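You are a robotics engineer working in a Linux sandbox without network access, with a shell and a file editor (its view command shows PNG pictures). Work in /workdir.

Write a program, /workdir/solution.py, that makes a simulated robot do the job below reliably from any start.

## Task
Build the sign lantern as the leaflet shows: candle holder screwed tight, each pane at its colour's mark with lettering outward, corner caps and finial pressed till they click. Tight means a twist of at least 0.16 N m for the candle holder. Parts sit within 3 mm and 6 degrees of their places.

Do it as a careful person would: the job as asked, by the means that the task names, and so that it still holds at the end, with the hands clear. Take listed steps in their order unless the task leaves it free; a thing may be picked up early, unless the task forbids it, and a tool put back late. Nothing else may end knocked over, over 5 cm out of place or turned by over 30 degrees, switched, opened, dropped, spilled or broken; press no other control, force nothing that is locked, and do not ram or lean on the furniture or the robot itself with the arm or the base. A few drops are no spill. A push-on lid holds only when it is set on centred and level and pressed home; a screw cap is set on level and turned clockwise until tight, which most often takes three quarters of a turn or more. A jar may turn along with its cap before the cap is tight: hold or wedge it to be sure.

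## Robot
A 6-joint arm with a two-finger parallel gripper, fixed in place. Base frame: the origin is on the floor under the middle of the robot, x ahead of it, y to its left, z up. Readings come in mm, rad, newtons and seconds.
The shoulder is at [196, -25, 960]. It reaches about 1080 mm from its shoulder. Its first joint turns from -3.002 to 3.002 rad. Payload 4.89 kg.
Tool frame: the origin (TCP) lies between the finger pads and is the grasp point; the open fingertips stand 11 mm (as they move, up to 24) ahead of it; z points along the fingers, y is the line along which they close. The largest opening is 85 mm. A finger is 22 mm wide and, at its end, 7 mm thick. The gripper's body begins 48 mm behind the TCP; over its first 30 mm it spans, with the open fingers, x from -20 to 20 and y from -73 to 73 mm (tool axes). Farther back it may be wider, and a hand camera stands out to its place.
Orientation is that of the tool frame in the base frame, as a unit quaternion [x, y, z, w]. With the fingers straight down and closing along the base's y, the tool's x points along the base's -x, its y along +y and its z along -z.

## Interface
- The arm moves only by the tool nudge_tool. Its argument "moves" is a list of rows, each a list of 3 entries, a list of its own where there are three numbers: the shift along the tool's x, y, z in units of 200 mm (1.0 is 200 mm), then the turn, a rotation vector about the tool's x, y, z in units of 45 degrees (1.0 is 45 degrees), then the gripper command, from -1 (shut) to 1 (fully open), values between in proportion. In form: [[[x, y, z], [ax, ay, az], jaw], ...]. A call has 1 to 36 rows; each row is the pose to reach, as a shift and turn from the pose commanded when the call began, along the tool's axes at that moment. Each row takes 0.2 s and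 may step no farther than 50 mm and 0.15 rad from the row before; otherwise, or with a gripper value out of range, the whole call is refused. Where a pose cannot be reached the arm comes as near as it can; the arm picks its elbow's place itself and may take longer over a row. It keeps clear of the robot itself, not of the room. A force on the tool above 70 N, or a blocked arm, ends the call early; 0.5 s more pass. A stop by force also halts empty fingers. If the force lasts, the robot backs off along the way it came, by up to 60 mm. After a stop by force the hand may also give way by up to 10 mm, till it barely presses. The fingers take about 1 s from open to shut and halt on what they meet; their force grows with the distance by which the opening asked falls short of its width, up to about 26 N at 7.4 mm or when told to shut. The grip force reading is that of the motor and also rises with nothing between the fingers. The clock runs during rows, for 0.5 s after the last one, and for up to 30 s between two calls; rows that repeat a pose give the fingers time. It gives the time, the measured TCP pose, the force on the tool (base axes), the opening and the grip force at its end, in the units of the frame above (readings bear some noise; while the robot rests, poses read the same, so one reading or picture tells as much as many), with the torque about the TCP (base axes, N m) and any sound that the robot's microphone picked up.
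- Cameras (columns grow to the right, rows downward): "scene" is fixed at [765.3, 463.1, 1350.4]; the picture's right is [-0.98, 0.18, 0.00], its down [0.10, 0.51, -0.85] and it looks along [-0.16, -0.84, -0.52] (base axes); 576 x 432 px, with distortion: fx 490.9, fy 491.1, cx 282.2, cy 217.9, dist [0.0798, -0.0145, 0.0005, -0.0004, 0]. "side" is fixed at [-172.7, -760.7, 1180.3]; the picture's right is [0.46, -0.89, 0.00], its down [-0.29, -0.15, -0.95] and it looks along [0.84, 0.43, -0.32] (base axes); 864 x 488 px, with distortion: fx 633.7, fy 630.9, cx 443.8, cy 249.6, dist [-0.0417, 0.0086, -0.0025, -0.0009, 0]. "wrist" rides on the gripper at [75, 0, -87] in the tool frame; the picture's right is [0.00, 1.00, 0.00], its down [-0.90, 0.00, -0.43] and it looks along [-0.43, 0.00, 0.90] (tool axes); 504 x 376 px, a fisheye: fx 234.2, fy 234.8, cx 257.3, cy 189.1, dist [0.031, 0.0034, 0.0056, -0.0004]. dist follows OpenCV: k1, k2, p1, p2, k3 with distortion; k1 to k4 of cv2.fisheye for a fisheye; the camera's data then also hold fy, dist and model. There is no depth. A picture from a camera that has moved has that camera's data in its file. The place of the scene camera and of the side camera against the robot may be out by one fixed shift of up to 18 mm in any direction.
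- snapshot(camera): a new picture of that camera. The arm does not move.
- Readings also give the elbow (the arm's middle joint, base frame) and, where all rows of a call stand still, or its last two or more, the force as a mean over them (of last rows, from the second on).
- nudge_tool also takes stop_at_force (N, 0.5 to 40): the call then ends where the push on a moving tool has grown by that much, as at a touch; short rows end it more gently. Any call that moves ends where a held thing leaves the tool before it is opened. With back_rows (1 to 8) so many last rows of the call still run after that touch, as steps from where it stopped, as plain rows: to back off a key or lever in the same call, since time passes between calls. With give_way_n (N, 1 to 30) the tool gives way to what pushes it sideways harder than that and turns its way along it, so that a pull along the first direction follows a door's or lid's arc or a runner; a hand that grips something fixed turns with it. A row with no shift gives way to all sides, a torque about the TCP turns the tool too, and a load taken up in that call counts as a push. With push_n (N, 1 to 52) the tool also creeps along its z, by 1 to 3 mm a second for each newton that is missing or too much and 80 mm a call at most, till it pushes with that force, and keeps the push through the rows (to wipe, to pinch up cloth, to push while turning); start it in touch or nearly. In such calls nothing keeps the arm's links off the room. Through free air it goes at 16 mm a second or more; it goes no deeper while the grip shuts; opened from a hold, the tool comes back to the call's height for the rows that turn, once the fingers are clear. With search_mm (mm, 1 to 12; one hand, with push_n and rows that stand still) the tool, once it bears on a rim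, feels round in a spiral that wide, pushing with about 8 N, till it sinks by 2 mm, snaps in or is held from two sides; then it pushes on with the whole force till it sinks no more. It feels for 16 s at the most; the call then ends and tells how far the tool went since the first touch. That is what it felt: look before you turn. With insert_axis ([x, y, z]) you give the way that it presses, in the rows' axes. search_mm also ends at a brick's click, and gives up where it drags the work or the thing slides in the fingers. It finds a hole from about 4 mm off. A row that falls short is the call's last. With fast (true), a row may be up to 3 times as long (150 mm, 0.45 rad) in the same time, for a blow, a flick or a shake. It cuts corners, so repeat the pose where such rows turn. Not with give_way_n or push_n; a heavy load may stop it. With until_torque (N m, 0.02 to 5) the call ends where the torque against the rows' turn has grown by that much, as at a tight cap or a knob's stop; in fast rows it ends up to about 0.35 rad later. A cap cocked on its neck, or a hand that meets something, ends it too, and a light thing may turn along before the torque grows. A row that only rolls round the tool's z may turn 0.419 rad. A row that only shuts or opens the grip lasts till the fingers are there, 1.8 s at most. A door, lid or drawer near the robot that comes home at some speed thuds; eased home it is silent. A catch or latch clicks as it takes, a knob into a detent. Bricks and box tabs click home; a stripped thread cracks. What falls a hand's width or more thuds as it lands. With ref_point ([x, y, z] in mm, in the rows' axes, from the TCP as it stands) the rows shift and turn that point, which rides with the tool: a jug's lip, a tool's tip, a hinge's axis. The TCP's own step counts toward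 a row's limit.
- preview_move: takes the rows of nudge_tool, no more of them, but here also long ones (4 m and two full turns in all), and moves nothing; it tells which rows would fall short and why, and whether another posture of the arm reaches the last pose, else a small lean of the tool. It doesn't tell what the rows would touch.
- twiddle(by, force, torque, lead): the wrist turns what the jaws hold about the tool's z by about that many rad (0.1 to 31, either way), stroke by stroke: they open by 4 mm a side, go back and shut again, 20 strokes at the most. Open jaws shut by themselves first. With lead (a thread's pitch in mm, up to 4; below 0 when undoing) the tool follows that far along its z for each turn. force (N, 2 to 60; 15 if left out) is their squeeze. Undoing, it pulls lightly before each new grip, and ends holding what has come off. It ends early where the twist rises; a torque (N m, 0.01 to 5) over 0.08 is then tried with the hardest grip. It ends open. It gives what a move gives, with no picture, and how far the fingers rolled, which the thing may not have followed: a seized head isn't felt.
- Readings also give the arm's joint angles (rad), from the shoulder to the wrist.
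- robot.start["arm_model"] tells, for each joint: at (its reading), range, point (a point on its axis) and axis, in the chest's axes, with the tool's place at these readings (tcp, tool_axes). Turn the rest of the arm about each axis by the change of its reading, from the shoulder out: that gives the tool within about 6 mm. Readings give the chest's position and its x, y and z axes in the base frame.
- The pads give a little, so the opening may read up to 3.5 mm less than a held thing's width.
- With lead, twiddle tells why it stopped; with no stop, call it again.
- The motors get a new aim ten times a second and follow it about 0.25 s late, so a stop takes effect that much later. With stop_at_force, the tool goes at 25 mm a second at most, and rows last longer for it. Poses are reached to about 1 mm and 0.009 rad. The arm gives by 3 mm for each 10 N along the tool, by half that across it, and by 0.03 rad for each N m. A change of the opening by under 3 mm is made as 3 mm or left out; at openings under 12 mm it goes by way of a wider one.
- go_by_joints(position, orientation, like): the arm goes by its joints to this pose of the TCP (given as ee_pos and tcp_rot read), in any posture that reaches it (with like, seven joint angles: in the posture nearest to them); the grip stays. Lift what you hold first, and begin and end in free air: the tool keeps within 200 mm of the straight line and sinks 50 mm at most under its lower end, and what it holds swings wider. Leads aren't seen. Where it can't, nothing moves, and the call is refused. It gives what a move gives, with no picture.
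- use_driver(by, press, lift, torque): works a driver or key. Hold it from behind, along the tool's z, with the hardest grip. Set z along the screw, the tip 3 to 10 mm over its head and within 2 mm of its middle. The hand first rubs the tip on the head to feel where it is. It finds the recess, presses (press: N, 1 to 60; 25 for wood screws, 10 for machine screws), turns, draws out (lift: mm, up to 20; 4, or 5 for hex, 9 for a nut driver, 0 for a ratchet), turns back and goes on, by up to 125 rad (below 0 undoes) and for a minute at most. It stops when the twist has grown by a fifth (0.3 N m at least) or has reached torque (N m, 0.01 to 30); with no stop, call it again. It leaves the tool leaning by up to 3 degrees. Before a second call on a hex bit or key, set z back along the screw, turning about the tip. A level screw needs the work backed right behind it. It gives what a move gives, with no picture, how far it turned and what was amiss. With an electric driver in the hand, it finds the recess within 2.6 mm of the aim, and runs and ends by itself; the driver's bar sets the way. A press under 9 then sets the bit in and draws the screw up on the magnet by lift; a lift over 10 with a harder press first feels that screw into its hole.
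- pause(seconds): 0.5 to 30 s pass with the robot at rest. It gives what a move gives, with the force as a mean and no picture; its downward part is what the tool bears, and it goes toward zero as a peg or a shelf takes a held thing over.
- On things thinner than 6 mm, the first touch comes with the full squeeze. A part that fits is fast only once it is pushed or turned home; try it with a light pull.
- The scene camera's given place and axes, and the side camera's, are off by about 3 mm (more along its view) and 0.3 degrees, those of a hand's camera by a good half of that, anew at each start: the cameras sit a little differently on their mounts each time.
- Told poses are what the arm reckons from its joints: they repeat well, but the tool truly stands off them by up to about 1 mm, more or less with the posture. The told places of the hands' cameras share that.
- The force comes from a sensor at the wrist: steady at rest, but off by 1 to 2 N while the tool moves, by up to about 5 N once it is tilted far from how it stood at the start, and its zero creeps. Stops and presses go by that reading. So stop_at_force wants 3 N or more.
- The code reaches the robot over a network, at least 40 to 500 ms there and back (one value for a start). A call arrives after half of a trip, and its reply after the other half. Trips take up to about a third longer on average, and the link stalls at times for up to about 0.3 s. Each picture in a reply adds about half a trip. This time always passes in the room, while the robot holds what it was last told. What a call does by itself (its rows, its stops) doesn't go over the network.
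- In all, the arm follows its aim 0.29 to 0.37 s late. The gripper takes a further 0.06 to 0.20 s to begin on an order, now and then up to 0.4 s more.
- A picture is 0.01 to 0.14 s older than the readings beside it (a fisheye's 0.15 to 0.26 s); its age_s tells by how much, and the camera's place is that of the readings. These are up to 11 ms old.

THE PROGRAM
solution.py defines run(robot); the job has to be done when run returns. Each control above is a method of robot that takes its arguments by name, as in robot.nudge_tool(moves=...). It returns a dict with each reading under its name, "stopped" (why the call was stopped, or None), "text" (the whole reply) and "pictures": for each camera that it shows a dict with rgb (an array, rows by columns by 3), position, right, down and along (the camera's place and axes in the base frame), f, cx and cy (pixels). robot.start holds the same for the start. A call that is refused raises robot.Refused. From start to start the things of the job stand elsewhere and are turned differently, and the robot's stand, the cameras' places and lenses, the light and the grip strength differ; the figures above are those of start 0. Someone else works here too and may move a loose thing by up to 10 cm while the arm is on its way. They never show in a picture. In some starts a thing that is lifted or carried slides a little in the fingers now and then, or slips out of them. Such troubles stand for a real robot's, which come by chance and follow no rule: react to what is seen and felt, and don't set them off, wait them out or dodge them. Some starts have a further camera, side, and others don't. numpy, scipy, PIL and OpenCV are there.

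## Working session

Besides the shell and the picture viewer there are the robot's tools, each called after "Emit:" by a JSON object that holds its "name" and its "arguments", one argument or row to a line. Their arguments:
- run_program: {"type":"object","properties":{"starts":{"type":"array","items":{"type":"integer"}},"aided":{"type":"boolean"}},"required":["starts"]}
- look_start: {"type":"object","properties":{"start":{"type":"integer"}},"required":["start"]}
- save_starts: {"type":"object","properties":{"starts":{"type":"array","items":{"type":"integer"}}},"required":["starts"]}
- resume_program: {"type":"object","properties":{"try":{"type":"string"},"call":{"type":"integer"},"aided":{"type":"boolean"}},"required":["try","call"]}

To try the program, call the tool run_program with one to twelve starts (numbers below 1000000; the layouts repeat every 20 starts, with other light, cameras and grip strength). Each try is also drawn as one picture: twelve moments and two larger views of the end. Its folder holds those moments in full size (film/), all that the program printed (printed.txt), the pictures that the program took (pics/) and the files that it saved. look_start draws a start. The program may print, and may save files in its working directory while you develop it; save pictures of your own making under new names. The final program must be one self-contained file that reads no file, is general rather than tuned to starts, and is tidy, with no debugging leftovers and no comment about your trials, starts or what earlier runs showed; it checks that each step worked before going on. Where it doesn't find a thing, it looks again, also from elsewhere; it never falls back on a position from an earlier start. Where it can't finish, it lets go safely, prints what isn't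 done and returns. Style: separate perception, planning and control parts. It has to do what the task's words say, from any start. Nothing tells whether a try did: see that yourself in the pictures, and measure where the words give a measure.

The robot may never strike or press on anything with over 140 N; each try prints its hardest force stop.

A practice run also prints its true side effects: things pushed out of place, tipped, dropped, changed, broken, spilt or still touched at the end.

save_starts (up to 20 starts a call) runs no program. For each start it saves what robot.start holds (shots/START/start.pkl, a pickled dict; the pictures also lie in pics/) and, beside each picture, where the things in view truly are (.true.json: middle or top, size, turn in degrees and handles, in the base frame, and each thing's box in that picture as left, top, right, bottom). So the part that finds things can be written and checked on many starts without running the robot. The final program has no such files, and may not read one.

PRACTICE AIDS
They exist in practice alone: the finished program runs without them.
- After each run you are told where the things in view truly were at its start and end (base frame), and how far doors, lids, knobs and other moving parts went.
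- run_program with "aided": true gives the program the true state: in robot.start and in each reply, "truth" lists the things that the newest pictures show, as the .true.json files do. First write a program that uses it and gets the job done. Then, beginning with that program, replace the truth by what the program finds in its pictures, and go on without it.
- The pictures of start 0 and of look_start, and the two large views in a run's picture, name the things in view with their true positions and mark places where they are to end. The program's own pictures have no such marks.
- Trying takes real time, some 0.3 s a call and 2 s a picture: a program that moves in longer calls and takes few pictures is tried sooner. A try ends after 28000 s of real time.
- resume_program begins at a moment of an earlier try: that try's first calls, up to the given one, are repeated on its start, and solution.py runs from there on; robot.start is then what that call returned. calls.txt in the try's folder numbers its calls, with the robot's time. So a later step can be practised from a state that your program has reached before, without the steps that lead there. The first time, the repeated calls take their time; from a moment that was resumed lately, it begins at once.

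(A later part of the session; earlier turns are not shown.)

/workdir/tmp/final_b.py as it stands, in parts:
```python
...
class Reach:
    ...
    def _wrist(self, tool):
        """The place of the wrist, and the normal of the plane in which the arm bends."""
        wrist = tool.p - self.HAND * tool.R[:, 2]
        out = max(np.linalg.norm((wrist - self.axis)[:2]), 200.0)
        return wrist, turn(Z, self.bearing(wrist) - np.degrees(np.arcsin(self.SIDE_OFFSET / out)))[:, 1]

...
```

```bash
cd /workdir && cat dev/src/20_parts*.py dev/src/35_planning*.py
```

```text
# ======================================================================================
# The kit and the hand. A part's origin is the middle of the face on which it rests.
# ======================================================================================

BASE_HEIGHT, TRAY_FLOOR = 28.0, 4.0
CORNER, MARK = 55.0, 66.6
POST_LENGTH, TENON, PIN = 110.0, 15.0, 20.0
PANE_HEIGHT, FRAME_THICKNESS = 108.0, 10.0


def dome(radius, centre, start=0):
    return [(radius * np.cos(a), centre + radius * np.sin(a)) for a in np.radians(np.arange(start, 90, 17))]


BASE = Shape([box((-75, 75), (-75, 75), (-20, 0), shown=False)],
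             fourfold(rectangle(5.43, 5.43, 0.0, (CORNER, CORNER)))
             + fourfold(rectangle(6.73, 32.24, 0.5, (MARK, 0))), spacing=3.0)
HOLDER = Shape([turned([(15, 0), (15, 11.5)], shown=False), turned([(22.5, 11.3), (22.5, 22.9)])],
               [circle(20.3, 22.9), circle(8.9, 26), circle(11, 26)], spacing=3.0)
CANDLE = Shape([turned([(7.9, 0), (7.9, 49), (7.2, 50)], creases=False)], [circle(7.2, 50)])
CHIMNEY = Shape([turned([(19, 0), (19, 72)])], [circle(16.6, 72)], spacing=3.0)
POST_QUARTER = np.vstack([rectangle(3.5, 3.5, 0, (5.5, 5.5)), rectangle(3.5, 3.5, 105, (5.5, 5.5)),
                          rectangle(2.5, 2.5, POST_LENGTH, (6.5, 6.5))])
POST = Shape([Convex(quarter) for quarter in fourfold(POST_QUARTER)]
             + [box((-4, 4), (-4, 4), (0, POST_LENGTH), shown=False), box((-5, 5), (-5, 5), (-TENON, 0), shown=False),
                turned([(3.75, 110), (3.75, 128), (2.2, 130)], creases=False)], spacing=4.0)
POST_PIN = Shape([turned([(3.75, 120), (3.75, 128), (2.2, 130)], creases=False)], spacing=1.0)
PANE = Shape([box((-50, 50), (-1.5, 1.5), (0, PANE_HEIGHT))], spacing=3.0)
FRAME = Shape([box((-70, 70), (-70, 70), (0, 10), creases=False)],
              [rectangle(38, 38, 10)] + fourfold(circle(4.75, 10, (CORNER, CORNER), 16)), spacing=4.0)
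CAP = Shape([turned([(8.3, 0), (8.3, 10.5)] + dome(8, 11, 17), creases=False)])
ROOF = Shape([Convex(np.vstack([rectangle(43, 43, 8.5), rectangle(43, 43, 11), rectangle(12, 12, 39)]),
                     creases=False),
              turned([(10.1, 39), (10.1, 53)]), turned([(3.7, 53), (3.7, 61.5), (2.3, 63)], creases=False)],
             spacing=3.0)
FINIAL = Shape([turned([(9.9, 0), (9.9, 10)], creases=False), turned(dome(12.5, 17.7, -34), creases=False)])

# What the parts stand in and on, in the frame of the posts' row, the top frame, a pane and a tray.
RACK = Shape([box((-115, 115), (-16, 16), (-16, 0))])
RAILS = Shape([box((x - 5, x + 5), (-70, 70), (-8, 0)) for x in (-27, 27)])
CLIPS = Shape([box((x - 6, x + 6), (-8, 8), (0, 20)) for x in (-36, 36)])
TRAY_RIM = Shape([box((s * 130, s * 136), (-151, 151), (0, 8)) for s in (-1, 1)]
                 + [box((-136, 136), (s * 145, s * 151), (0, 8)) for s in (-1, 1)])

# Hue (middle, half width), least saturation, and range of brightness.
COLOURS = {
    "brass": (52, 20, 0.35, (35, 256)), "red": (357, 13, 0.42, (45, 256)), "jade": (155, 12, 0.30, (40, 256)),
    "wood": (17, 13, 0.20, (18, 200)), "teal": (180, 13, 0.22, (35, 256)), "green": (145, 18, 0.38, (45, 256)),
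    "yellow": (55, 11, 0.55, (70, 256)), "orange": (24, 9, 0.66, (110, 256)), "blue": (215, 14, 0.45, (50, 256)),
}
PANE_COLOURS = ("yellow", "blue", "orange", "green")


class Kind:
    """A kind of loose part, and what tells it from afar.

    Each sign is a colour, a ring that has it and a ring that has not; a ring is (height, inner, outer radius).
    """

    def __init__(self, name, shape, signs, least=0.6, count=1, rest=0.0, symmetry=None):
        self.name, self.shape, self.signs, self.count = name, shape, signs, count
        self.least = least            # how well a place has to show the signs, from 0 to 1
        self.rest = rest              # height of its origin over the tray's floor
        self.symmetry = symmetry      # turn after which it looks the same; None for round parts


KINDS = {kind.name: kind for kind in [
    Kind("top frame", FRAME, [("wood", (10, 55, 67), (10, 0, 30)), ("wood", (10, 55, 67), (10, 102, 110))],
         rest=8.0, symmetry=90),
    Kind("roof", ROOF, [("red", (14, 26, 38), (14, 64, 72))], symmetry=90),
    *[Kind(f"{colour} pane", PANE, [(colour, (h, 0, 3), (120, 0, 3)) for h in (85, 102)], least=0.45, symmetry=180)
      for colour in PANE_COLOURS],
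    Kind("candle holder", HOLDER, [("brass", (20, 0, 20), (20, 28, 34))], least=0.55),
    Kind("finial", FINIAL, [("jade", (18, 0, 10), (18, 18, 24))], least=0.5),
    Kind("candle", CANDLE, [("red", (h, 0, 6), (h, 13, 19)) for h in (10, 28, 46)], least=0.4),
    Kind("corner cap", CAP, [("brass", (11, 0, 6), (11, 14, 20))], count=4),
    Kind("post", POST, [("wood", (h, 0, 7), (h, 17, 23)) for h in (20, 50, 80, 104)],
         least=0.3, count=4, rest=16.0, symmetry=90),
    Kind("chimney", CHIMNEY, [("glass", (72, 16.5, 19), (72, 21.5, 25)), ("glass", (72, 16.5, 19), (72, 10, 14))],
         least=0.25),
]}

CAMERA_IN_TOOL = Pose([75, 0, -87], np.array([[0, 1, 0], [-0.90226, 0, -0.43119], [-0.43119, 0, 0.90226]]).T)


def fingertip_lead(opening):
    """How far the fingertips stand ahead of the TCP."""
    return float(np.interp(opening, [0, 15, 30, 45, 60, 85], [23.7, 24.3, 23.7, 21.6, 18.7, 11.0]))


@functools.lru_cache(maxsize=None)
def hand_shape(opening):
    """The fingers and the gripper's body, in the tool frame."""
    tip, gap = fingertip_lead(opening), opening / 2
    pieces = [box((-21, 21), (-45, 45), (-80, -54))]
    for s in (-1, 1):
        pad = [(x, s * y, z) for x in (-11, 11) for y, z in
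               ((gap, tip), (gap + 7.5, tip), (gap + 14, tip - 22), (gap + 14, tip - 40), (gap, tip - 40))]
        link = [(x, s * y, z) for x in (-19, 19) for y, z in
                ((gap + 1, tip - 38), (gap + 16, tip - 35), (gap + 32, tip - 46), (62 + 0.3 * gap, -72), (8, -75))]
        pieces += [Convex(pad), Convex(link)]
    return Shape(pieces)


def fingertips(opening):
    """The space just ahead of the fingers, in the tool frame."""
    tip, gap = fingertip_lead(opening), opening / 2
    return Shape([box((-11, 11), (s * gap, s * (gap + 7.5)), (tip - 2, tip + 30)) for s in (-1, 1)])


WRIST = Shape([box((35, 100), (-25, 25), (-125, -70)), turned([(42, -78), (48, -120), (48, -220)])])


# ======================================================================================
# Planning
# ======================================================================================

CRAMPED = 100.0     # the cost of a pose in which the hand would touch something
BARRED = 1000.0     # the cost of a pose that the arm cannot take
LIFT = 50.0         # how far a part is raised before it is carried off
WORK_HEIGHT = 800.0     # about the height of a work table
LOOKOUT = 1090.0    # a height of the hand that is clear of all that stands on one


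def tool_rotation(facing, lean=0.0):
    """Fingers down, the camera's side towards the heading facing; lean swings the tips away from that side."""
    return turn(Z, facing) @ turn(X, 180) @ turn(Y, -lean)


def facing_of(tool):
    return heading(tool.R[:, 1]) + 90.0


def viewpoint(target, distance, facing, lean=0.0):
    """The tool's pose from which the hand camera sees a place from that far."""
    R = tool_rotation(facing, lean)
    return Pose(target - R @ (CAMERA_IN_TOOL.p + distance * (turn(Y, -8) @ Z)), R)


def variants(pose, period):
    return [pose @ Pose(R=turn(Z, yaw)) for yaw in range(0, 360, period)]


def hand_points(opening):
    return np.vstack([hand_shape(round(opening)).skin, WRIST.skin])


class Reach:
    """What the arm's length and its last joint allow."""

    ARM, WRIST_OFFSET, SIDE_OFFSET, HAND = 817.0, 100.0, 134.0, 242.0

    def __init__(self, shoulder):
        self.shoulder = np.array(shoulder, float)
        self.axis = self.shoulder * [1, 1, 0]

    def _wrist(self, tool):
        """The place of the wrist, and the normal of the plane in which the arm bends."""
        wrist = tool.p - self.HAND * tool.R[:, 2]
        out = max(np.linalg.norm((wrist - self.axis)[:2]), 200.0)
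        return wrist, turn(Z, self.bearing(wrist) - np.degrees(np.arcsin(self.SIDE_OFFSET / out)))[:, 1]

    def spare(self, tool):
        """By how much the arm could stretch farther."""
        wrist, normal = self._wrist(tool)
        forearm_end = wrist - self.SIDE_OFFSET * normal - self.WRIST_OFFSET * unit(np.cross(tool.R[:, 2], normal))
        return self.ARM - np.linalg.norm(forearm_end - self.shoulder)

    def wrist_roll(self, tool):
        """How far the tool is turned from the middle of the last joint's range."""
        across = tool.R.T @ self._wrist(tool)[1]
        return float(np.degrees(np.arctan2(-across[0], across[1])))

    def allows(self, tool):
        return abs(self.wrist_roll(tool)) < 166 and self.spare(tool.raised(LIFT)) > 8

    def drawn_in(self, tool, spare=8.0):
        """The pose, drawn towards the robot as far as it takes to reach it."""
        while self.spare(tool) < spare:
            tool = tool.shifted(-2 * unit((tool.p - self.axis) * [1, 1, 0]))
        return tool

    def bearing(self, p):
        """The heading from the arm's first joint to a place."""
        return heading(p - self.axis)

    def easy_facing(self, p):
        return self.bearing(p) + 180.0

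    def swing(self, start, end):
        """The turn about the vertical from one pose to another that keeps the last joint within its range."""
        return wrap(self.bearing(end.p) - self.bearing(start.p)) + self.wrist_roll(end) - self.wrist_roll(start)

    def between(self, start, end, shares):
        swing = self.swing(start, end)
        unswung = Pose(end.p, turn(Z, -swing) @ end.R)
        poses = [start.towards(unswung, share) for share in shares]
        return [Pose(pose.p, turn(Z, swing * share) @ pose.R) for share, pose in zip(shares, poses)]


class Grip:
    """How a kind of part is taken: the TCP in the part's frame, and the width there.

    The tool stands upright and centred if it can. The leans and the offsets along the pads serve for parts that
    are too far away for that, or too close to other things.
    """

    def __init__(self, height, width, aside=0.0, spare=18.0, leans=(0, 10, 18, 26), offsets=(0, 5, -5)):
        self.point, self.width, self.opening = np.array([0.0, aside, height]), width, width + spare
        self.stances = list(itertools.product(leans, offsets))

    def tool(self, part_pose, lean, offset):
        place = self.point + [offset, 0, 11 * np.sin(np.radians(abs(lean)))]
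        return part_pose @ Pose(place, tool_rotation(0.0, lean))


GRIPS = {HOLDER: Grip(27, 44.6, offsets=(0,)), CANDLE: Grip(42, 16), CHIMNEY: Grip(50, 38),
         POST: Grip(88, 18, leans=(0, 8, 14, 20, 26, 32, 40, 48), offsets=(0,)),
         PANE: Grip(95, 3, spare=13, leans=(0, 10, -10, 18, -18, 26, -26, 34, -34), offsets=(0,)),
         FRAME: Grip(19, 32, aside=54), CAP: Grip(26.5, 16.8), ROOF: Grip(64.7, 20), FINIAL: Grip(27, 24.8)}


class Part:
    """A part of the kit, and where it was last seen."""

    def __init__(self, kind, pose):
        self.kind, self.shape, self.pose = kind, kind.shape, pose
        self.home = pose                        # where it stood at first
        self.grip, self.lean, self.offset = GRIPS[kind.shape], 0, 0
        self.period = kind.symmetry or 15       # the turn from one way of fitting it to the next
        self.seat = None                        # its pose on the base, once it is fitted
        self.front = None                       # which way a pane's lettering faces

    @property
    def upright(self):
        """Its pose once the fingers have set it straight."""
        pads = Z * (self.grip.point[2] - 12)
        return Pose.upright(self.pose @ pads - pads, self.pose.yaw)

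    @property
    def grasp(self):
        return self.tool_at(self.upright)

    def tool_at(self, pose):
        return self.grip.tool(pose, self.lean, self.offset)

    def ways(self):
        """Its pose, counted in all the ways that it can be taken."""
        return variants(self.pose, 180 if self.shape is FRAME else self.period)

    def hold_in(self, tool):
        """Its pose in the frame of a tool whose fingers have closed on it and so lined it up."""
        meant, seen = self.tool_at(Pose()).inverse(), tool.inverse() @ self.upright
        R = turn(rotation_vector(seen.R @ meant.R.T) * [0, 1, self.shape is ROOF], 1.0) @ meant.R
        return Pose((seen @ self.grip.point) * [1, 0, 1] - R @ self.grip.point, R)

    def play(self, knocked):
        """How far it can slide down in the fingers, and turn there about each of its axes."""
        overlap = min(42.0, self.shape.height - self.grip.point[2] + fingertip_lead(self.grip.width))
        if self.shape in (FRAME, ROOF):
            return overlap, (8, 5, 0) if self.shape is FRAME else (0, 6, 10)
        return overlap, (0, 14 if self.lean else 4 * knocked, 0)


class Seat:
    """Where a part goes, in the frame of the base or of a fitted part, the anchor.

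    mouth is the height over the seat at which the part can first touch something, rim the last at which it can
    be caught. A part that stops well under the rim is home, and has only slid a little in the fingers.
    """

    def __init__(self, pose, mouth, rim=None, anchor=None):
        self.pose, self.mouth, self.anchor = pose, mouth, anchor
        self.slack = np.clip((rim or mouth) - 5, 3, 38)


class Kit:
    """What is known of the kit: where the base and the parts stand, and what the fingers hold."""

    def __init__(self):
        self.base, self.marks, self.trays, self.parts = None, None, [], []
        self.fixtures, self.bumps = [], []      # (shape, pose) of racks and rims, and of what the fingers ran into
        self.held, self.hold = None, None       # the part in the fingers, and its pose in the tool frame

    @property
    def floor(self):
        """The height of the trays' floors."""
        return self.base.p[2] - BASE_HEIGHT + TRAY_FLOOR

    def note_fixtures(self):
        """The places of the racks follow from those of the parts in them."""
        posts = [post.pose for post in self.named("post")]
        self.fixtures = [(RACK, Pose(np.mean([post.p for post in posts], 0), posts[0].R)),
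                         (RAILS, self.named("top frame")[0].pose), *[(TRAY_RIM, tray) for tray in self.trays],
                         *[(CLIPS, part.pose) for part in self.parts if part.shape is PANE]]

    def named(self, name):
        return [part for part in self.parts if part.kind.name == name]

    def loose(self, name):
        return [part for part in self.named(name) if not part.seat]

    def fitted(self, name):
        return [part for part in self.named(name) if part.seat]

    def pose_of(self, part):
        """Where a part stands; None is the base."""
        if part is None:
            return self.base
        return self.base @ part.seat if part.seat else part.pose

    def things(self, but=None, opaque=False):
        """(shape, pose) of the parts that stand about."""
        return [(part.shape, self.pose_of(part)) for part in self.parts
                if part not in (but, self.held) and not (opaque and part.shape is CHIMNEY)]

    def patches(self):
        """(colour, points) on the lantern as it is so far: the top frame, and each side's pane or else its mark."""
        pane = np.array([[CORNER, y, z] for y in (-42, 0, 42) for z in (8, 54, 100)])
        mark = np.array([[MARK, y, 0.5] for y in (-28, -10, 10, 28)])
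        bar = np.array([[x, y, POST_LENGTH + FRAME_THICKNESS] for x in (48, 66) for y in (-40, 40)])
        return [("wood", np.vstack(fourfold(bar))) for _ in self.fitted("top frame")] + [
            (colour, fourfold(pane if self.fitted(f"{colour} pane") else mark)[side])
            for colour, side in self.marks.items()]

    def taken_places(self, but=None):
        return self.things(but) + [(BASE, self.base)]

    def obstacles(self, but=None):
        return self.taken_places(but) + self.fixtures + self.bumps


class Planner:
    """Chooses grasps, seats and ways."""

    def __init__(self, kit, reach):
        self.kit, self.reach = kit, reach

    def cost(self, part, pose):
        """How awkward it is to have the hand on a part in a pose: close to things, or with the wrist turned far."""
        tool = part.tool_at(pose)
        if not self.reach.allows(tool):
            return BARRED
        roll = wrap(facing_of(tool) - self.reach.easy_facing(tool.p))
        room = clearance(tool @ hand_points(part.grip.opening), self.kit.obstacles(but=part), enough=15.0)
        return (roll / 45) ** 2 + (15 - room) + CRAMPED * (room < 1.5)

    def choose_grasp(self, part, seat_for=None):
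        """Sets the way and the stance for taking a part; seat_for tells the seat, where that hangs on the way."""
        ways, options = part.ways(), []
        for part.lean, part.offset in part.grip.stances:
            for way in ways:
                cost = self.cost(part, way) + (self.cost(part, self.kit.base @ seat_for(way)) if seat_for else 0)
                options.append((cost, way, part.lean, part.offset))
            cost, *choice = min(options, key=lambda option: option[0])
            if cost < CRAMPED:
                break
        if cost >= BARRED:
            raise Trouble(f"the {part.kind.name} is out of reach")
        part.pose, part.lean, part.offset = choice

    def handiest(self, part, pose, origin=Pose()):
        """The handiest of the ways in which the held part can stand in a place, which is counted from origin."""
        return min(variants(pose, part.period), key=lambda way: self.cost(part, origin @ way))

    def riding_points(self, opening):
        """Points on the hand and on what it holds, with room for that to slide down."""
        kit = self.kit
        held = [kit.hold @ (kit.held.shape.skin - slide * Z) for slide in (0, 28) if kit.held]
        return np.vstack([hand_points(opening), *held])

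    def lifted_clear(self, tool, opening):
        """The pose, raised until the hand keeps clear of all things, and within reach."""
        points, obstacles = self.riding_points(opening), self.kit.obstacles()
        while clearance(self.reach.drawn_in(tool) @ points, obstacles) < 10:
            tool = tool.raised(8)
        return self.reach.drawn_in(tool)

    def route(self, start, goal, opening):
        """The stops of a way that passes above all things."""
        points, obstacles = self.riding_points(opening), self.kit.obstacles()
        angle = np.linalg.norm(rotation_vector(start.R.T @ goal.R))
        count = int(np.linalg.norm(goal.p - start.p) / 30 + angle / 15) + 2
        z = max(start.p[2], goal.p[2])
        for pose in self.reach.between(start, goal, np.linspace(0, 1, count + 1)[1:-1]):
            while clearance(pose.at_height(z) @ points, obstacles) < 10:
                z += 8
        return self.reach.drawn_in(start.at_height(z)), self.reach.drawn_in(goal.at_height(z)), goal
```

```bash
cd /workdir && cat dev/src/30_perception*.py
```

```text
# ======================================================================================
# Perception
# ======================================================================================


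class Lens:
    """Maps between camera coordinates and pixels."""

    def __init__(self, picture):
        self.focal = np.array([picture["f"], picture.get("fy", picture["f"])])
        self.centre = np.array([picture["cx"], picture["cy"]])
        self.dist = np.array(picture.get("dist", np.zeros(5)), float)
        self.fisheye = picture.get("model") == "fisheye"

    def _bend(self, angle):
        if self.fisheye:
            return angle * np.polyval([*self.dist[3::-1], 1.0], angle ** 2)
        slope = np.tan(np.minimum(angle, 0.9))
        return slope * np.polyval([self.dist[1], self.dist[0], 1.0], slope ** 2)

    def pixels(self, points):
        off = np.hypot(points[..., 0], points[..., 1]) + 1e-9
        scale = self._bend(np.arctan2(off, points[..., 2])) / off
        return points[..., :2] * scale[..., None] * self.focal + self.centre

    def rays(self, pixels):
        flat = (np.asarray(pixels, float) - self.centre) / self.focal
        angles = np.linspace(0, 1.5 if self.fisheye else 0.89, 600)
        angle = np.interp(np.linalg.norm(flat, axis=-1), self._bend(angles), angles)[..., None]
        return np.concatenate([unit(flat) * np.sin(angle), np.cos(angle)], -1)


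def told_camera_pose(picture):
    u, _, v = np.linalg.svd(np.array([picture["right"], picture["down"], picture["along"]], float).T)
    return Pose(picture["position"], u @ v)


def sample(image, pixels):
    flat = pixels.reshape(-1, 2).astype(np.float32)
    width = 4096
    padded = np.pad(flat, ((0, -len(flat) % width), (0, 0))).reshape(-1, width, 2)
    values = cv2.remap(image, padded, None, cv2.INTER_LINEAR, borderMode=cv2.BORDER_REPLICATE)
    return values.reshape(-1, *image.shape[2:])[:len(flat)].reshape(pixels.shape[:-1] + image.shape[2:])


def colour_map(image, name):
    """For each pixel, how well it has the named colour, from 0 to 1."""
    if name == "glass":
        pale = np.log(image.min(2) + 20)
        return np.clip(3 * (pale - cv2.medianBlur(pale, 5)) + 2 * (pale - cv2.blur(pale, (11, 11))), 0, 1)
    middle, width, least, (dark, bright) = COLOURS[name]
    hue, saturation, value = cv2.split(cv2.cvtColor(image, cv2.COLOR_RGB2HSV))
    margins = [(width - np.abs(wrap(hue - middle))) / 5, (saturation - least) / 0.12,
               (value - dark) / 20, (bright + 10 - value) / 20]
    return np.clip(0.5 + np.min(margins, 0), 0, 1).astype(np.float32)


class View:
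    """A picture of the hand camera, with the tool's pose and the camera's place on the tool."""

    def __init__(self, picture, tool, mount, opening):
        self.image = picture["rgb"].astype(np.float32)
        self.lens = Lens(picture)
        self.tool, self.mount = tool, mount
        self.hand = hand_shape(round(opening))
        self._colours = {}

    @property
    def camera(self):
        return self.tool @ self.mount

    def riding(self):
        """The same picture, with places counted in the tool frame."""
        view = copy.copy(self)
        view.tool = Pose()
        return view

    def project(self, points):
        return self.lens.pixels(self.camera.inverse() @ points)

    def rays(self, pixels):
        return self.lens.rays(pixels) @ self.camera.R.T

    def colour(self, name):
        if name not in self._colours:
            self._colours[name] = colour_map(self.image, name)
        return self._colours[name]

    def open_area(self):
        """1 for pixels that show the room, 0 for the hand and the picture's dark corners."""
        height, width = self.image.shape[:2]
        pixels = np.stack(np.meshgrid(np.arange(2, width, 4), np.arange(2, height, 4)), -1).astype(float)
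        far = self.camera.p + 400 * self.rays(pixels.reshape(-1, 2))
        return cv2.resize(self.shows(far).reshape(pixels.shape[:2]).astype(np.float32), (width, height))

    def in_picture(self, pixels, border=5):
        height, width = self.image.shape[:2]
        inside = ((pixels > border) & (pixels < np.array([width, height]) - 1 - border)).all(-1)
        return inside & (np.linalg.norm(pixels - self.lens.centre, axis=-1) < 1.12 * self.lens.focal[0])

    def shows(self, points, others=()):
        """Which points are in the picture, hidden by neither the hand nor the other (shape, pose) pairs."""
        shows = self.in_picture(self.project(points))
        for shape, pose in [(self.hand, self.tool), *others]:
            back = pose.inverse()
            shows &= ~shape.hides(back @ self.camera.p, back @ points, margin=1.0 if shape is self.hand else 0.3)
        return shows


class EdgeTrace:
    """The edges of a shape in one view, and where the picture has edges near them."""

    STEP, LEAST = 0.25, 9.0

    def __init__(self, view, shape, pose, others=()):
        points, tangents = shape.edges(pose.inverse() @ view.camera.p)
        shows = view.shows(pose @ points, others)
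        self.view, self.points, self.tangents = view, points[shows], tangents[shows]
        self.pixels = view.project(pose @ self.points)
        self.along = unit(view.project(pose @ (self.points + 0.1 * self.tangents)) - self.pixels)
        self.across = self.along[:, ::-1] * [-1, 1]

    def contrast(self, reach):
        """Offsets across the edges, and the step in colour at each of them for each point."""
        offsets = np.arange(-reach - 1, reach + 1.01, self.STEP)
        line = self.pixels[:, None] + self.across[:, None] * offsets[:, None]
        colours = sum(sample(self.view.image, line + self.along[:, None] * s) for s in (-0.8, 0, 0.8)) / 3
        step = np.linalg.norm(colours[:, 8:] - colours[:, :-8], axis=2)
        light = np.linalg.norm(colours[:, 8:] + colours[:, :-8], axis=2) / 2
        return offsets[4:-4], step * np.sqrt(200 / (light + 60))

    def match(self, reach):
        """Finds for each point the nearest clear edge within reach pixels."""
        offsets, step = self.contrast(reach + 1)
        peak = np.zeros(step.shape, bool)
        peak[:, 1:-1] = (step[:, 1:-1] >= step[:, :-2]) & (step[:, 1:-1] > step[:, 2:])
        peak &= (step > self.LEAST) & (np.abs(offsets) <= reach)
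        merit = peak * np.sqrt(step) * np.exp(-0.5 * (offsets / (0.6 * reach)) ** 2)
        best = merit.argmax(1)
        height = step[np.arange(len(step)), best]
        weights = np.clip(step - 0.7 * height[:, None], 0, None) * (np.abs(offsets - offsets[best, None]) <= 1.0)
        shift = (weights * offsets).sum(1) / (weights.sum(1) + 1e-9)
        self.targets = self.pixels + self.across * shift[:, None]
        self.weights = peak.any(1) * np.minimum(1.0, height / 35.0)

    def misses(self, pose):
        return ((self.view.project(pose @ self.points) - self.targets) * self.across).sum(1)


def robust_solve(misses, weights, spreads, start, softness):
    """Gauss-Newton steps on misses(x) in pixels; spreads tell how far x may lie from zero."""
    x, free = np.array(start, float), np.flatnonzero(spreads)
    stiffness = np.diag(1.0 / np.asarray(spreads, float)[free] ** 2)
    now = misses(x)
    slopes = np.stack([(misses(x + 0.02 * np.eye(len(x))[i]) - now) / 0.02 for i in free], 1)
    for _ in range(5):
        trust = weights / (1 + (now / softness) ** 2) / 0.6 ** 2
        normal = slopes.T @ (slopes * trust[:, None]) + stiffness
        x[free] -= np.linalg.solve(normal, slopes.T @ (trust * now) + stiffness @ x[free])
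        now = misses(x)
    return x, now


class Fit:
    """A pose found from pictures; support is the share of the expected edges that were seen."""

    def __init__(self, pose, support, count):
        self.pose, self.support, self.count = pose, support, count


ON_TABLE = (20, 20, 0, 0, 0, 20)     # how far a thing that stands level may shift along, and turn about, each axis


def fit_shape(shape, guess, views, spreads, others=(), reaches=(3.0, 2.0, 1.5, 1.2), pivot=None):
    """Moves a shape until its edges lie on those of the pictures; spreads are along the pivot's axes."""
    pivot = pivot or guess
    offset, step = pivot.inverse() @ guess, np.zeros(6)
    for reach in reaches:
        traces = [EdgeTrace(view, shape, pivot.stepped(step) @ offset, others) for view in views]
        traces = [trace for trace in traces if len(trace.points)]
        if not traces:
            return Fit(guess, 0.0, 0)
        for trace in traces:
            trace.match(reach)
        weights = np.concatenate([trace.weights for trace in traces])

        def misses(x):
            pose = pivot.stepped(x) @ offset
            return np.concatenate([trace.misses(pose) for trace in traces])

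        step, left = robust_solve(misses, weights, spreads, step, softness=0.3 * reach)
    support = np.mean(np.minimum(1, 2 * weights) * (np.abs(left) < 0.8))
    return Fit(pivot.stepped(step) @ offset, float(support), len(left))


def calibrate(base, views):
    """Finds the camera's place on the tool, and the base's pose, from views of the base."""
    x = np.zeros(12)
    spreads = (3, 3, 3, 0.4, 0.4, 0.4, 20, 20, 20, 0, 0, 20)

    def apply(values):
        for view in views:
            view.mount = CAMERA_IN_TOOL.stepped(values[:6])
        return base.stepped(values[6:])

    for reach in (7.0, 4.0, 2.0, 1.5):
        pose = apply(x)
        traces = [EdgeTrace(view, BASE, pose) for view in views]
        for trace in traces:
            trace.match(reach)
        weights = np.concatenate([trace.weights for trace in traces])

        def misses(values):
            moved = apply(values)
            return np.concatenate([trace.misses(moved) for trace in traces])

        x, left = robust_solve(misses, weights, spreads, x, softness=0.3 * reach)
    pose = apply(x)
    seen = np.split((weights > 0) & (np.abs(left) < 0.8), np.cumsum([len(trace.points) for trace in traces])[:-1])
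    return views[0].mount, Fit(pose, min(share.mean() for share in seen), len(left))


def edge_merits(shape, pose, pivot, trials, views, others=(), level_share=None):
    """For each trial step of the pivot, how much contrast lies on the shape's edges.

    level_share is the part of the merit that goes to the edges that lie level in the pictures.
    """
    reach, offset = 30, pivot.inverse() @ pose
    merits, level = [np.zeros((0, len(trials)))], [np.zeros(0)]
    for view in views:
        trace = EdgeTrace(view, shape, pose, others)
        if len(trace.points):
            trace.targets = trace.pixels
            slopes = np.stack([trace.misses(pivot.stepped(0.1 * move) @ offset) / 0.1 for move in np.eye(6)], 1)
            _, step = trace.contrast(reach)
            columns = np.clip(np.round((slopes @ trials.T + reach) / trace.STEP).astype(int), 0, step.shape[1] - 1)
            merits.append(np.take_along_axis(np.sqrt(np.minimum(step, 70)), columns, 1))
            level.append(trace.along[:, 0] ** 4)
    level = np.concatenate(level)
    weights = np.ones(len(level))
    if level_share:
        weights = level_share * level / (level.sum() + 1e-6) + (1 - level_share) * weights / max(len(level), 1)
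    return weights @ np.vstack(merits) / (weights.sum() + 1e-6)


def align(shape, guess, views, span, yaws=(0.0,), twists=(0.0,), leans=(0.0,), others=()):
    """Tries level shifts of up to span mm, turns and leans, for the pose with the most contrast on its edges."""
    shifts = np.linspace(-span, span, 2 * min(8, int(span / 0.5)) + 1)
    trials = np.array(list(itertools.product(shifts, shifts, [0], leans, [0], twists)))
    found = []
    for yaw in yaws:
        pose = Pose.upright(guess.p, guess.yaw + yaw)
        merits = edge_merits(shape, pose, pose, trials, views, others)
        found.append((merits.max(), pose.stepped(trials[merits.argmax()])))
    return max(found, key=lambda item: item[0])[1]


def fit_held(shape, hold, views, farthest, turns):
    """Where a part sits in the tool frame if it has slid down and turned about its own axes by up to turns.

    Also gives by how much the pictures speak for that pose rather than for hold.
    """
    views = [view.riding() for view in views]
    pads = Pose([0, 0, 10], hold.R)

    def best(pose, spans, steps):
        trials = np.array(list(itertools.product(
            *[step * np.arange(-int(span / step), int(span / step) + 1) for span, step in zip(spans, steps)])))
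        merits = edge_merits(shape, pose, pads, trials, views, level_share=0.6)
        merits -= 0.02 * np.abs(trials[:, [0, 3, 4, 5]]).sum(1)
        return merits.max(), pads.stepped(trials[merits.argmax()]) @ pads.inverse() @ pose

    fine, coarse = (0.25, 1, 0.25, 0.25, 0.25, 0.25), (0.75, 1, 0.5, 1.0, 0.5 if shape is POST else 1.0, 1.0)
    staying, _ = best(hold, (0.5, 0, 1.5, 0, 0.5, 0), fine)
    found = [best(hold.stepped([0, 0, -slide, 0, 0, 0]), (turns[1] / 4, 0, 1.5, *turns), coarse)
             for slide in np.arange(-6, farthest, 3.0)]
    _, pose = max(found, key=lambda item: item[0])
    moved, pose = best(pose, (0.5 * bool(turns[1]), 0, 1.0, *np.minimum(turns, 0.75)), fine)
    return pose, moved - staying


class TopMap:
    """Level slices through the room around a place, coloured from several views."""

    def __init__(self, views, centre, half_size, cell=1.5):
        self.views, self.cell = views, cell
        steps = np.arange(-half_size, half_size + cell, cell)
        self.places = np.stack(np.meshgrid(centre[0] + steps, centre[1] + steps), -1)

    def slice(self, colour, z):
        points = np.concatenate([self.places, np.full(self.places.shape[:2] + (1,), z)], -1)
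        total, weight = 0.0, 0.02
        for view in self.views:
            pixels = view.project(points)
            seen = sample(view.open_area, pixels) * (300 / np.linalg.norm(points - view.camera.p, axis=-1)) ** 2
            total, weight = total + seen * sample(view.colour(colour), pixels), weight + seen
        return (total / weight).astype(np.float32)

    def ring_mean(self, colour, z, ring):
        height, inner, outer = ring
        n = int(np.ceil(outer / self.cell))
        r = self.cell * np.hypot(*np.mgrid[-n:n + 1, -n:n + 1])
        kernel = ((r >= inner) & (r <= outer)).astype(np.float32)
        return cv2.filter2D(self.slice(colour, z + height), -1, kernel / kernel.sum())

    def likeness(self, kind, z):
        scores = [self.ring_mean(colour, z, inside) - self.ring_mean(colour, z, outside)
                  for colour, inside, outside in kind.signs]
        return (np.mean(scores, 0) + np.min(scores, 0)) / 2

    def streaks(self, score):
        """The mean of a score along the best line of a pane's length through each place, and that line's heading."""
        n, means = int(48 / self.cell), []
        headings = np.arange(0, 180, 4)
        for yaw in headings:
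            kernel = np.zeros((2 * n + 1, 2 * n + 1), np.float32)
            end = np.round(n * turn(Z, yaw)[:2, 0]).astype(int)
            cv2.line(kernel, tuple(map(int, n - end)), tuple(map(int, n + end)), 1.0)
            means.append(cv2.filter2D(score, -1, kernel / kernel.sum()))
        return np.max(means, 0), headings[np.argmax(means, 0)]

    def candidates(self, kind, z, count):
        """The likeliest places of upright parts of a kind, as (likeness, pose)."""
        score = self.likeness(kind, z)
        score, yaws = self.streaks(score) if kind.shape is PANE else (score, np.zeros(score.shape))
        found = []
        while len(found) < count and score.max() > kind.least:
            at = np.unravel_index(score.argmax(), score.shape)
            found.append((float(score[at]), Pose.upright([*self.places[at], z], yaws[at])))
            score[np.linalg.norm(self.places - self.places[at], axis=-1) < 25] = -1
        return found


def refit(kind, guess, views, span=0.0, any_yaw=False, others=()):
    """The pose of a part that stands within span mm of the guess; a pane may lean a little in its clips."""
    if span:
        yaws = np.arange(0, 90, 5.0) if any_yaw and kind.symmetry == 90 else (0.0,)
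        twists = (-2.0, -1.0, 0.0, 1.0, 2.0) if kind.symmetry else (0.0,)
        leans = np.linspace(-1.5, 1.5, 7) if kind.shape is PANE else (0.0,)
        guess = align(kind.shape, guess, views, span, yaws, twists, leans, others)
    spreads = (20, 20, 0, 2 * (kind.shape is PANE), 0, 20 * bool(kind.symmetry))
    return fit_shape(kind.shape, guess, views, spreads, others, reaches=(2.0, 1.5, 1.2))


def find_parts(kind, tops, floor, count, others):
    """The poses of up to count upright parts of a kind, where none of the other (shape, pose) pairs stands."""
    found = []
    for top in tops if count else ():
        for likeness, guess in top.candidates(kind, floor + kind.rest, kind.count + 3):
            fit = refit(kind, guess, top.views, span=8.0, any_yaw=kind.shape is not POST)
            if kind.shape is FRAME and rails_run_along_x(fit.pose, top.views):
                fit.pose = fit.pose @ Pose(R=turn(Z, 90))
            if fit.support > 0.25:
                found.append((likeness * fit.support, fit.pose))
    poses = []
    for _, pose in sorted(found, key=lambda item: -item[0]):
        if clearance(pose.at_height(floor + 14).p[None], others + [(kind.shape, p) for p in poses]) > 5:
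            poses.append(pose)
    return poses[:count]


def on_tray_or_table(kind, pose, views):
    """The pose of a part that was found at the trays' height, but may stand beside them."""
    free = fit_shape(kind.shape, pose, views, (20, 20, 10, 0, 0, 20 * bool(kind.symmetry)))
    if pose.p[2] - free.pose.p[2] < 0.6 * TRAY_FLOOR:
        return pose
    return refit(kind, free.pose.at_height(pose.p[2] - TRAY_FLOOR), views).pose


def lettering_contrast(pane, view):
    """How much the brightness varies in the middle of the face of a pane that the view shows."""
    x, z = np.meshgrid(np.arange(-36, 36, 1.0), np.arange(56, 82, 1.0))
    face = np.log(sample(view.image, view.project(pane @ np.stack([x, 0 * x, z], -1))).mean(2) + 10)
    return float(np.std(cv2.blur(face, (3, 3)) - cv2.blur(face, (21, 1))))


def lettered_side(pane, views):
    """The way that a pane's lettering faces, from views of one or both of its faces."""
    sides = {np.sign(off): lettering_contrast(pane, view) for view in views
             for off in [(pane.inverse() @ view.camera.p)[1]] if abs(off) > 35}
    unseen = 0.06       # between the contrast of a plain face and that of a lettered one
    return pane.R[:, 1] * (1 if sides.get(1, unseen) > sides.get(-1, unseen) else -1)


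def rails_run_along_x(frame, views):
    """Whether the pale rails that show in the top frame's window run along its x."""
    rails = np.array([[x, y, 0.0] for x in range(-16, 17, 4) for y in (-25, 25)])
    paleness = [np.mean([sample(view.image, view.project(frame @ points)).min(1).mean() for view in views])
                for points in fourfold(rails)[:2]]
    return paleness[0] > paleness[1]


def find_base(view):
    """Finds the base by its marks in a view from above; None if it does not show."""
    def blobs(colour):
        mask = (view.colour(colour) * view.open_area > 0.5).astype(np.uint8)
        _, _, stats, centres = cv2.connectedComponentsWithStats(mask)
        areas = stats[1:, cv2.CC_STAT_AREA]
        rays = view.rays(centres[1:][(areas > 25) & (areas < 6000)])
        return [ray / -ray[2] for ray in rays if ray[2] < -0.5]

    guesses = []
    for trio in itertools.product(*(blobs(colour) for colour in ("blue", "green", "yellow"))):
        for k in range(3):
            a, b, c = trio[k:] + trio[:k]
            middle, span = (a + b) / 2, np.linalg.norm(a - b)
            depth = 2 * MARK / max(span, 1e-6)
            arm = (c - middle) * depth
            error = abs(np.linalg.norm(arm) - MARK) + abs(arm @ unit(a - b))
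            if error < 12 and 100 < depth < 700:
                guesses.append((error, Pose.upright(view.camera.p + depth * middle, heading(a - b))))
    fits = [fit_shape(BASE, pose, [view], (20, 20, 20, 0, 0, 20), reaches=(4, 3, 2, 1.5))
            for _, pose in sorted(guesses, key=lambda guess: guess[0])[:6]]
    fits = [fit for fit in fits if fit.support > 0.6 and fit.count > 120]
    return max(fits, key=lambda fit: fit.support).pose if fits else None


def read_marks(base, views):
    """For each pane colour, the side of the base (0 to 3, in quarter turns from its x) that bears its mark."""
    likeness = np.zeros((4, 4))
    for side, points in enumerate(fourfold(np.array([[MARK, y, 0.5] for y in range(-26, 27, 4)]))):
        for view in views:
            pixels = view.project(base @ points)[view.shows(base @ points)]
            if len(pixels):
                likeness[side] += [sample(view.colour(colour), pixels).sum() for colour in PANE_COLOURS]
    sides = max(itertools.permutations(range(4)), key=lambda order: likeness[list(order), range(4)].sum())
    return dict(zip(PANE_COLOURS, sides))


def find_by_colours(pose, patches, views, span=112):
    """The pose, shifted by up to span mm and turned, at which its (colour, points) patches show best."""
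    steps = np.arange(-span, span + 1, 4.0)
    shifts = np.stack(np.meshgrid(steps, steps, [0]), -1).reshape(-1, 1, 3)
    found = []
    for yaw in range(-48, 49, 4):
        guess = Pose.upright(pose.p, pose.yaw + yaw)
        scores = sum(sample(view.colour(colour), view.project(guess @ points + shifts)).mean(1)
                     for view in views for colour, points in patches)
        found.append((scores.max(), guess.shifted(shifts[scores.argmax(), 0])))
    return max(found, key=lambda item: item[0])[1]


def find_trays(views, centre, floor):
    """The poses of the large teal areas on the table, with y along their longer sides."""
    top = TopMap(views, centre, 650, cell=5.0)
    mask = cv2.morphologyEx((top.slice("teal", floor + 6) > 0.5).astype(np.uint8), cv2.MORPH_CLOSE, np.ones((3, 3)))
    count, labels, stats, _ = cv2.connectedComponentsWithStats(mask)
    areas = [(stats[i, cv2.CC_STAT_AREA] * top.cell ** 2, i) for i in range(1, count)]
    outlines = [cv2.minAreaRect(top.places[labels == i].astype(np.float32))
                for area, i in sorted(areas, reverse=True)[:2] if area > 15000]
    return [Pose.upright([*middle, floor], yaw + 90 * (width > length)) for middle, (width, length), yaw in outlines]
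```

```bash
cd /workdir && cat dev/fin.py dev/rv.py dev/build.py; cat dev/hook.py; ls dev runs | head -220 | tr '\n' ' '
```

```text
"""fin.py RUN: for runs without a log, lists the searches (high, leaned views after the survey)"""
import sys,glob,json,os,numpy as np
sys.path.insert(0,'/workdir/dev')
from dv import *
for d in sorted(glob.glob(f'/workdir/runs/{sys.argv[1]}_*')):
    fs=sorted(glob.glob(d+'/pics/*_wrist.json'),key=lambda f:int(os.path.basename(f).split('_')[0]))
    T=[told_camera_pose(json.load(open(f)))@CAMERA_IN_TOOL.inverse() for f in fs]; n=[int(os.path.basename(f).split('_')[0]) for f in fs]
    lean=[180-t.tilt for t in T]
    s=[i for i in range(14,len(T)-2) if abs(lean[i]-22)<1 and abs(lean[i+1]-3)<1 and abs(lean[i+2]-22)<1]
    print(d[-3:],len(fs),[(n[i-2:i+1],T[i-1].p.round().astype(int).tolist()) for i in s])
import sys; sys.path.insert(0,'/workdir/dev')
from dv import *
import time,json
class Run:
    def __init__(s,d):
        s.d=d if '/' in d else sorted(glob.glob(f'/workdir/runs/{d}*'))[0]; x=pickle.load(open(s.d+'/dev.pkl','rb')); s.meta=x['views']; s.states=x['states']
        s.files=sorted(glob.glob(s.d+'/pics/*_wrist.png'),key=lambda f:int(os.path.basename(f).split('_')[0]))[-len(s.meta):]
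    def __getitem__(s,k):
        m=s.meta[k]; v=View(dict(rgb=cv2.imread(s.files[k])[...,::-1],f=1,cx=0,cy=0),Pose(*m['tool']),Pose(*(s.states[0]['mount'] if s.states else m['mount'])),m['opening']); v.lens.__dict__.update(m['lens'])
        v.fits=[(globals()[n],Pose(*p),su) for n,p,su in m['fits']]; v.who=m['who']; return v
if __name__=='__main__':
    # rv.py run cols size k[:fitindex] ... ; k alone with 'f' prefix = full picture
    r=Run(sys.argv[1]); cols=int(sys.argv[2]); size=int(sys.argv[3]); ims=[]
    for a in sys.argv[4:]:
        if a[0]=='f':
            v=r[int(a[1:])]; im=cv2.resize(v.image[...,::-1].astype(np.uint8),(size,size*376//504),interpolation=cv2.INTER_CUBIC); cv2.putText(im,a,(3,14),0,.5,(255,255,255),1)
            ims.append(im if all(x[0]=='f' for x in sys.argv[4:]) else cv2.copyMakeBorder(im,0,size-im.shape[0],0,0,0)); continue
        k,*j=a.split(':'); v=r[int(k)]; f=[v.fits[int(i)] for i in j] if j else v.fits[:1]
        ims.append(overlay(v,[x[:2] for x in f],size,f'{a} {f[0][2]:.2f}'))
    sheet(ims,cols)
"""usage: build.py [stop=N] [resume=runs/xxx:step] [final]"""
import sys,glob,pickle,base64
a=dict(x.split('=') if '=' in x else (x,1) for x in sys.argv[1:])
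src=''.join(open(f).read() for f in sorted(glob.glob('/workdir/dev/src/*.py')))
if 'final' not in a:
    res=None
    if 'resume' in a:
        d,k=a['resume'].split(':'); st=[s for s in pickle.load(open(d+'/dev.pkl','rb'))['states'] if s['k']==int(k)][0]
        res=base64.b64encode(pickle.dumps(st)).decode(); print('resume',d,'at call',st['n'])
    src+=f"\nSTOP={a.get('stop',99)}\nFRESH={a.get('fresh',0)}\nRESUME={res!r}\n"+open('/workdir/dev/hook.py').read()
    if 'extra' in a: src+=open(a['extra']).read()
open('/workdir/solution.py','w').write(src); compile(src,'s','exec')


# ---------------- dev hook ----------------
import pickle, sys, time, traceback, base64
np.set_printoptions(suppress=True, precision=1, linewidth=200)
Pose.tilt = property(lambda s: float(np.degrees(np.arccos(np.clip(s.R[2, 2], -1, 1)))))
_LOG = []; _VIEWS = []; _N = [0]; _STATES = []
def log(*a): _LOG.append(' '.join(str(x) for x in a))
def _ps(p): return f'{p.p} yaw {p.yaw:.1f} tilt {p.tilt:.1f}'
def _pk(p): return None if p is None else (p.p, p.R)
def _name(shape): return next((k for k, v in globals().items() if v is shape and k.isupper()), '?')
def _rr(rep):
    R = Rotation.from_quat(rep['tcp_rot']).as_matrix(); return f"{heading(R[:, 1]) + 90:.1f}/{np.degrees(np.arcsin(R[0, 2])):.1f},{np.degrees(np.arcsin(R[1, 2])):.1f}"
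class _Proxy:
    def __init__(s, r): s.r = r; s.start = r.start; s.Refused = r.Refused
    def __getattr__(s, k):
        f = getattr(s.r, k)
        def g(**kw):
            _N[0] += 1
            try: rep = f(**kw)
            except Exception as e:
                log(f'#{_N[0]} {k} REFUSED {e}'); raise
            if k != 'snapshot':
                o = {a: (np.round(b, 2).tolist() if isinstance(b, list) else b) for a, b in kw.items() if a != 'moves'}
                m = kw.get('moves'); who = [fr.name for fr in traceback.extract_stack()[:-2] if fr.name != 'g']
                extra = ' | '.join(l for l in rep['text'].split('\n') if l and l.split(':')[0] not in ('clock', 'ee_pos', 'tcp_rot', 'contact_force', 'ft_torque', 'grip_width', 'grip_force', 'joint angles', 'elbow', 'chest position', 'chest axes', "joints allow a turn about the tool's z of"))
                log(f"#{_N[0]} {'.'.join(who[-2:])} n={len(m) if m else ''} {o or ''} t={rep.get('clock')} p={rep.get('ee_pos')} r={_rr(rep)} F={rep.get('contact_force')} T={rep.get('ft_torque')} w={rep.get('grip_width')}/{rep.get('grip_force')} {extra.replace('the force on the tool changed by as much as was asked', 'force').replace('; the commanded pose now lies on the row', '@').split('@')[0][:330]}")
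            return rep
        return g
_look = Arm.look
def _l(self):
    v = _look(self); who = '.'.join([fr.name for fr in traceback.extract_stack()[:-1] if fr.name != 'g'][-3:])
    v.meta = dict(n=_N[0], who=who, tool=_pk(v.tool), mount=_pk(v.mount), opening=self.opening, lens=v.lens.__dict__, fits=[])
    _VIEWS.append(v.meta); log(f'#{_N[0]} LOOK {len(_VIEWS)-1} {who} {v.tool.p}'); return v
Arm.look = _l
_fit = fit_shape
def fit_shape(shape, guess, views, *a, **k):
    f = _fit(shape, guess, views, *a, **k); f.shape, f.guess, f.views = shape, guess, views
    if sys._getframe(1).f_code.co_name not in ('<listcomp>', 'on_tray_or_table', 'refit', 'find_base'): _note(f, guess)
    return f
def _note(f, guess):
    if hasattr(f.views[-1], 'meta'): f.views[-1].meta['fits'].append((_name(f.shape), _pk(f.pose), f.support))
    log(f'    fit {_name(f.shape)} {_ps(f.pose)} sup {f.support:.2f}/{f.count} d={np.round(f.pose.p-guess.p,2).tolist()} r={rotation_vector(f.pose.R@guess.R.T)}')
_refit, _fit_held = refit, fit_held
def refit(kind, guess, *a, **k):
    f = _refit(kind, guess, *a, **k)
    if sys._getframe(1).f_code.co_name != 'find_parts': _note(f, guess)
    return f
def fit_held(shape, hold, views, *a):
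    h, gain = _fit_held(shape, hold, views, *a); e = hold.inverse() @ h
    if hasattr(views[-1], 'meta'): views[-1].meta['fits'].append((_name(shape), _pk(views[-1].tool @ h), gain)); views[-1].meta['hold'] = _pk(hold)
    log(f'    held {_name(shape)} gain {gain:.2f} foot {e.p} swing {','.join(f'{x:.1f}' for x in rotation_vector(e.R))} views {len(views)} sw {a[-1]}'); return h, gain
def _wrap(cls, name, before=None, after=None):
    f = getattr(cls, name)
    def g(self, *a, **k):
        if before: before(self, *a)
        r = f(self, *a, **k)
        if after: after(self, r, *a)
        return r
    g.__name__ = name; setattr(cls, name, g)
for _n in 'lower', 'slide_in': _wrap(Fitter, _n, after=lambda s, r, seat: log(f'    gap {s.gap(seat):.1f} off {(s.arm.tool @ s.kit.hold).p[:2] - (s.kit.pose_of(seat.anchor) @ seat.pose).p[:2]}'))
_wrap(Fitter, 'line_up', before=lambda s, seat, k: k and log('NOTE attempt', k))
_wrap(Fitter, 'take', after=lambda s, r, p, *a: log(f'    took lean {p.lean} offset {p.offset}'))
_wrap(Scout, 'search_for', after=lambda s, r, p, *a: log(f'NOTE found {p.kind.name} {_ps(p.pose)}'))
_lc = lettering_contrast
def lettering_contrast(*a):
    c = _lc(*a); log('    lettering', round(c, 3)); return c
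def _state(b, k):
    a, t = b.arm, b.kit
    return dict(k=k, n=_N[0], base=_pk(t.base), marks=t.marks, trays=[_pk(x) for x in t.trays], fixtures=[(_name(s), _pk(p)) for s, p in t.fixtures if _name(s) != "?"], mount=_pk(a.mount), offs=list(a.camera_offsets), aim=_pk(a.aim), jaw=a.jaw, axis=a.reach.shoulder, eye=_pk(b.scene_camera),
                parts=[(p.kind.name, _pk(p.pose), _pk(p.seat), {x: y for x, y in p.__dict__.items() if isinstance(y, (bool, int, float))}) for p in t.parts])
_run, _steps, _init, _do = run, Builder.steps, Builder.__init__, Builder.do
def run(robot):
    global RESUME
    r = _Proxy(robot); first = 0; st = None
    if robot.start['clock'] < 1: RESUME = None
    if RESUME:
        st = pickle.loads(base64.b64decode(RESUME)); r.start = dict(r.start); first = st['k']; _N[0] = st['n']
        r.start.setdefault('arm_model', {'point': [st['axis'] - np.array(r.start['chest position'])]})
        r.start['pictures'] = {'scene': dict(position=st['eye'][0], right=st['eye'][1][:, 0], down=st['eye'][1][:, 1], along=st['eye'][1][:, 2])}
    def init(b, robot):
        _init(b, robot); b.k = first
        if st:
            a, t = b.arm, b.kit; t.base = Pose(*st['base']); t.marks = st['marks']; t.trays = [Pose(*x) for x in st["trays"]]; t.fixtures = [(globals()[n], Pose(*p)) for n, p in st["fixtures"]]; a.mount = Pose(*st['mount']); a.camera_offsets = st['offs']; a.aim = Pose(*st['aim']); a.jaw = st['jaw']
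            for n, p, s, more in st['parts']:
                t.parts.append(Part(KINDS[n], Pose(*p))); t.parts[-1].seat = s and Pose(*s); t.parts[-1].__dict__.update(more)
    def do(b, step):
        log(f'==== {b.k} {_steps(b)[b.k][0]}'); t = time.time()
        try: _do(b, step)
        except Exception:
            log(traceback.format_exc()); b.arm.look(); raise
        b.k += 1; _STATES.append(_state(b, b.k)); log(f'    step took {time.time()-t:.0f}s')
        if b.k == 1:
            log('mount', b.arm.mount.p, 'base', _ps(b.kit.base))
            for p in b.kit.parts: log('  ', p.kind.name, _ps(p.pose))
    Builder.__init__, Builder.do = init, do
    Builder.steps = lambda b: _steps(b)[first:STOP if RESUME or not FRESH else FRESH]
    try: _run(r)
    except Exception: print('CRASH', traceback.format_exc()[-400:])
    finally:
        open('log.txt', 'w').write('\n'.join(_LOG) + '\n'); pickle.dump(dict(views=_VIEWS, states=_STATES), open('dev.pkl', 'wb'))
dev: an.py build.py c1.py cam.py crop.py d1.py d2.py d3.py dv.py ed.py exp1.py exp2.py exp3.py exp4.py explib.py fin.py h1.py h2.py h3.py h4.py h5.py hook.py lg.sh m1.py m2.py m3.py m4.py m5.py m6.py mont.py p1.py p2.py rv.py src src_015 src_017 src_021 survey.py sv.py t2.py t3.py t4.py t5.py t6.py t7.py t8.py t9.py tab.py top.py x_base.py x_drop.py x_drop2.py x_stance.py  runs: 002_start1 003_start0 004_start0 005_start0 006_start0 007_start0 008_start112 008_start133 008_start21 008_start42 008_start63 008_start90 009_start21 010_start21 011_start21 012_start21 013_start42 014_start21 015_start20 015_start22 015_start23 015_start24 015_start25 015_start26 016_start27 016_start28 016_start29 016_start30 016_start31 016_start33 016_start34 016_start35 017_start36 017_start37 017_start38 017_start39 017_start40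 017_start41 017_start43 017_start44 017_start45 017_start46 017_start50 017_start52 018_start44 018_start47 019_start48 019_start49 019_start51 019_start53 019_start54 019_start55 019_start56 019_start57 019_start58 019_start59 019_start60 019_start62 020_start48 020_start49 020_start51 020_start57 021_start48 021_start49 021_start57 022_start48 022_start49 022_start57 024_start200 024_start201 024_start202 024_start203 024_start204 024_start205 024_start206 024_start207 024_start208 024_start209 024_start210 024_start211 025_start312 025_start313 025_start314 025_start315 025_start316 025_start317 025_start318 025_start319 025_start320 025_start321 025_start322 025_start323 026_start404 026_start405 026_start406 026_start407 026_start408 026_start409 026_start410 026_start411 027_start404 027_start405 028_start500 028_start501 028_start502 028_start503 028_start504 028_start505 028_start506 028_start507 028_start508 028_start509 028_start510 028_start511 
```

```bash
cd /workdir && cat > solution.py <<'E'
def run(robot):
    print(robot.start["text"][:1500])
    robot.snapshot(camera="wrist")
    robot.snapshot(camera="scene")
E
python - <<'E'
from PIL import Image, ImageDraw
import glob,os
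fs=sorted(glob.glob('/workdir/runs/028_start507/pics/*_wrist.png'),key=lambda f:int(os.path.basename(f).split('_')[0]))
n=[int(os.path.basename(f).split('_')[0]) for f in fs]
i=n.index(473)
W,H=420,313
im=Image.new('RGB',(W*3,H*2))
for j,f in enumerate(fs[i-4:i+2]):
    p=Image.open(f).convert('RGB').resize((W,H))
    ImageDraw.Draw(p).text((5,5),os.path.basename(f),fill=(255,0,255))
    im.paste(p,(j%3*W,j//3*H))
im.save('/workdir/tmp/v507.png')
E
```

```text
(no output)
```

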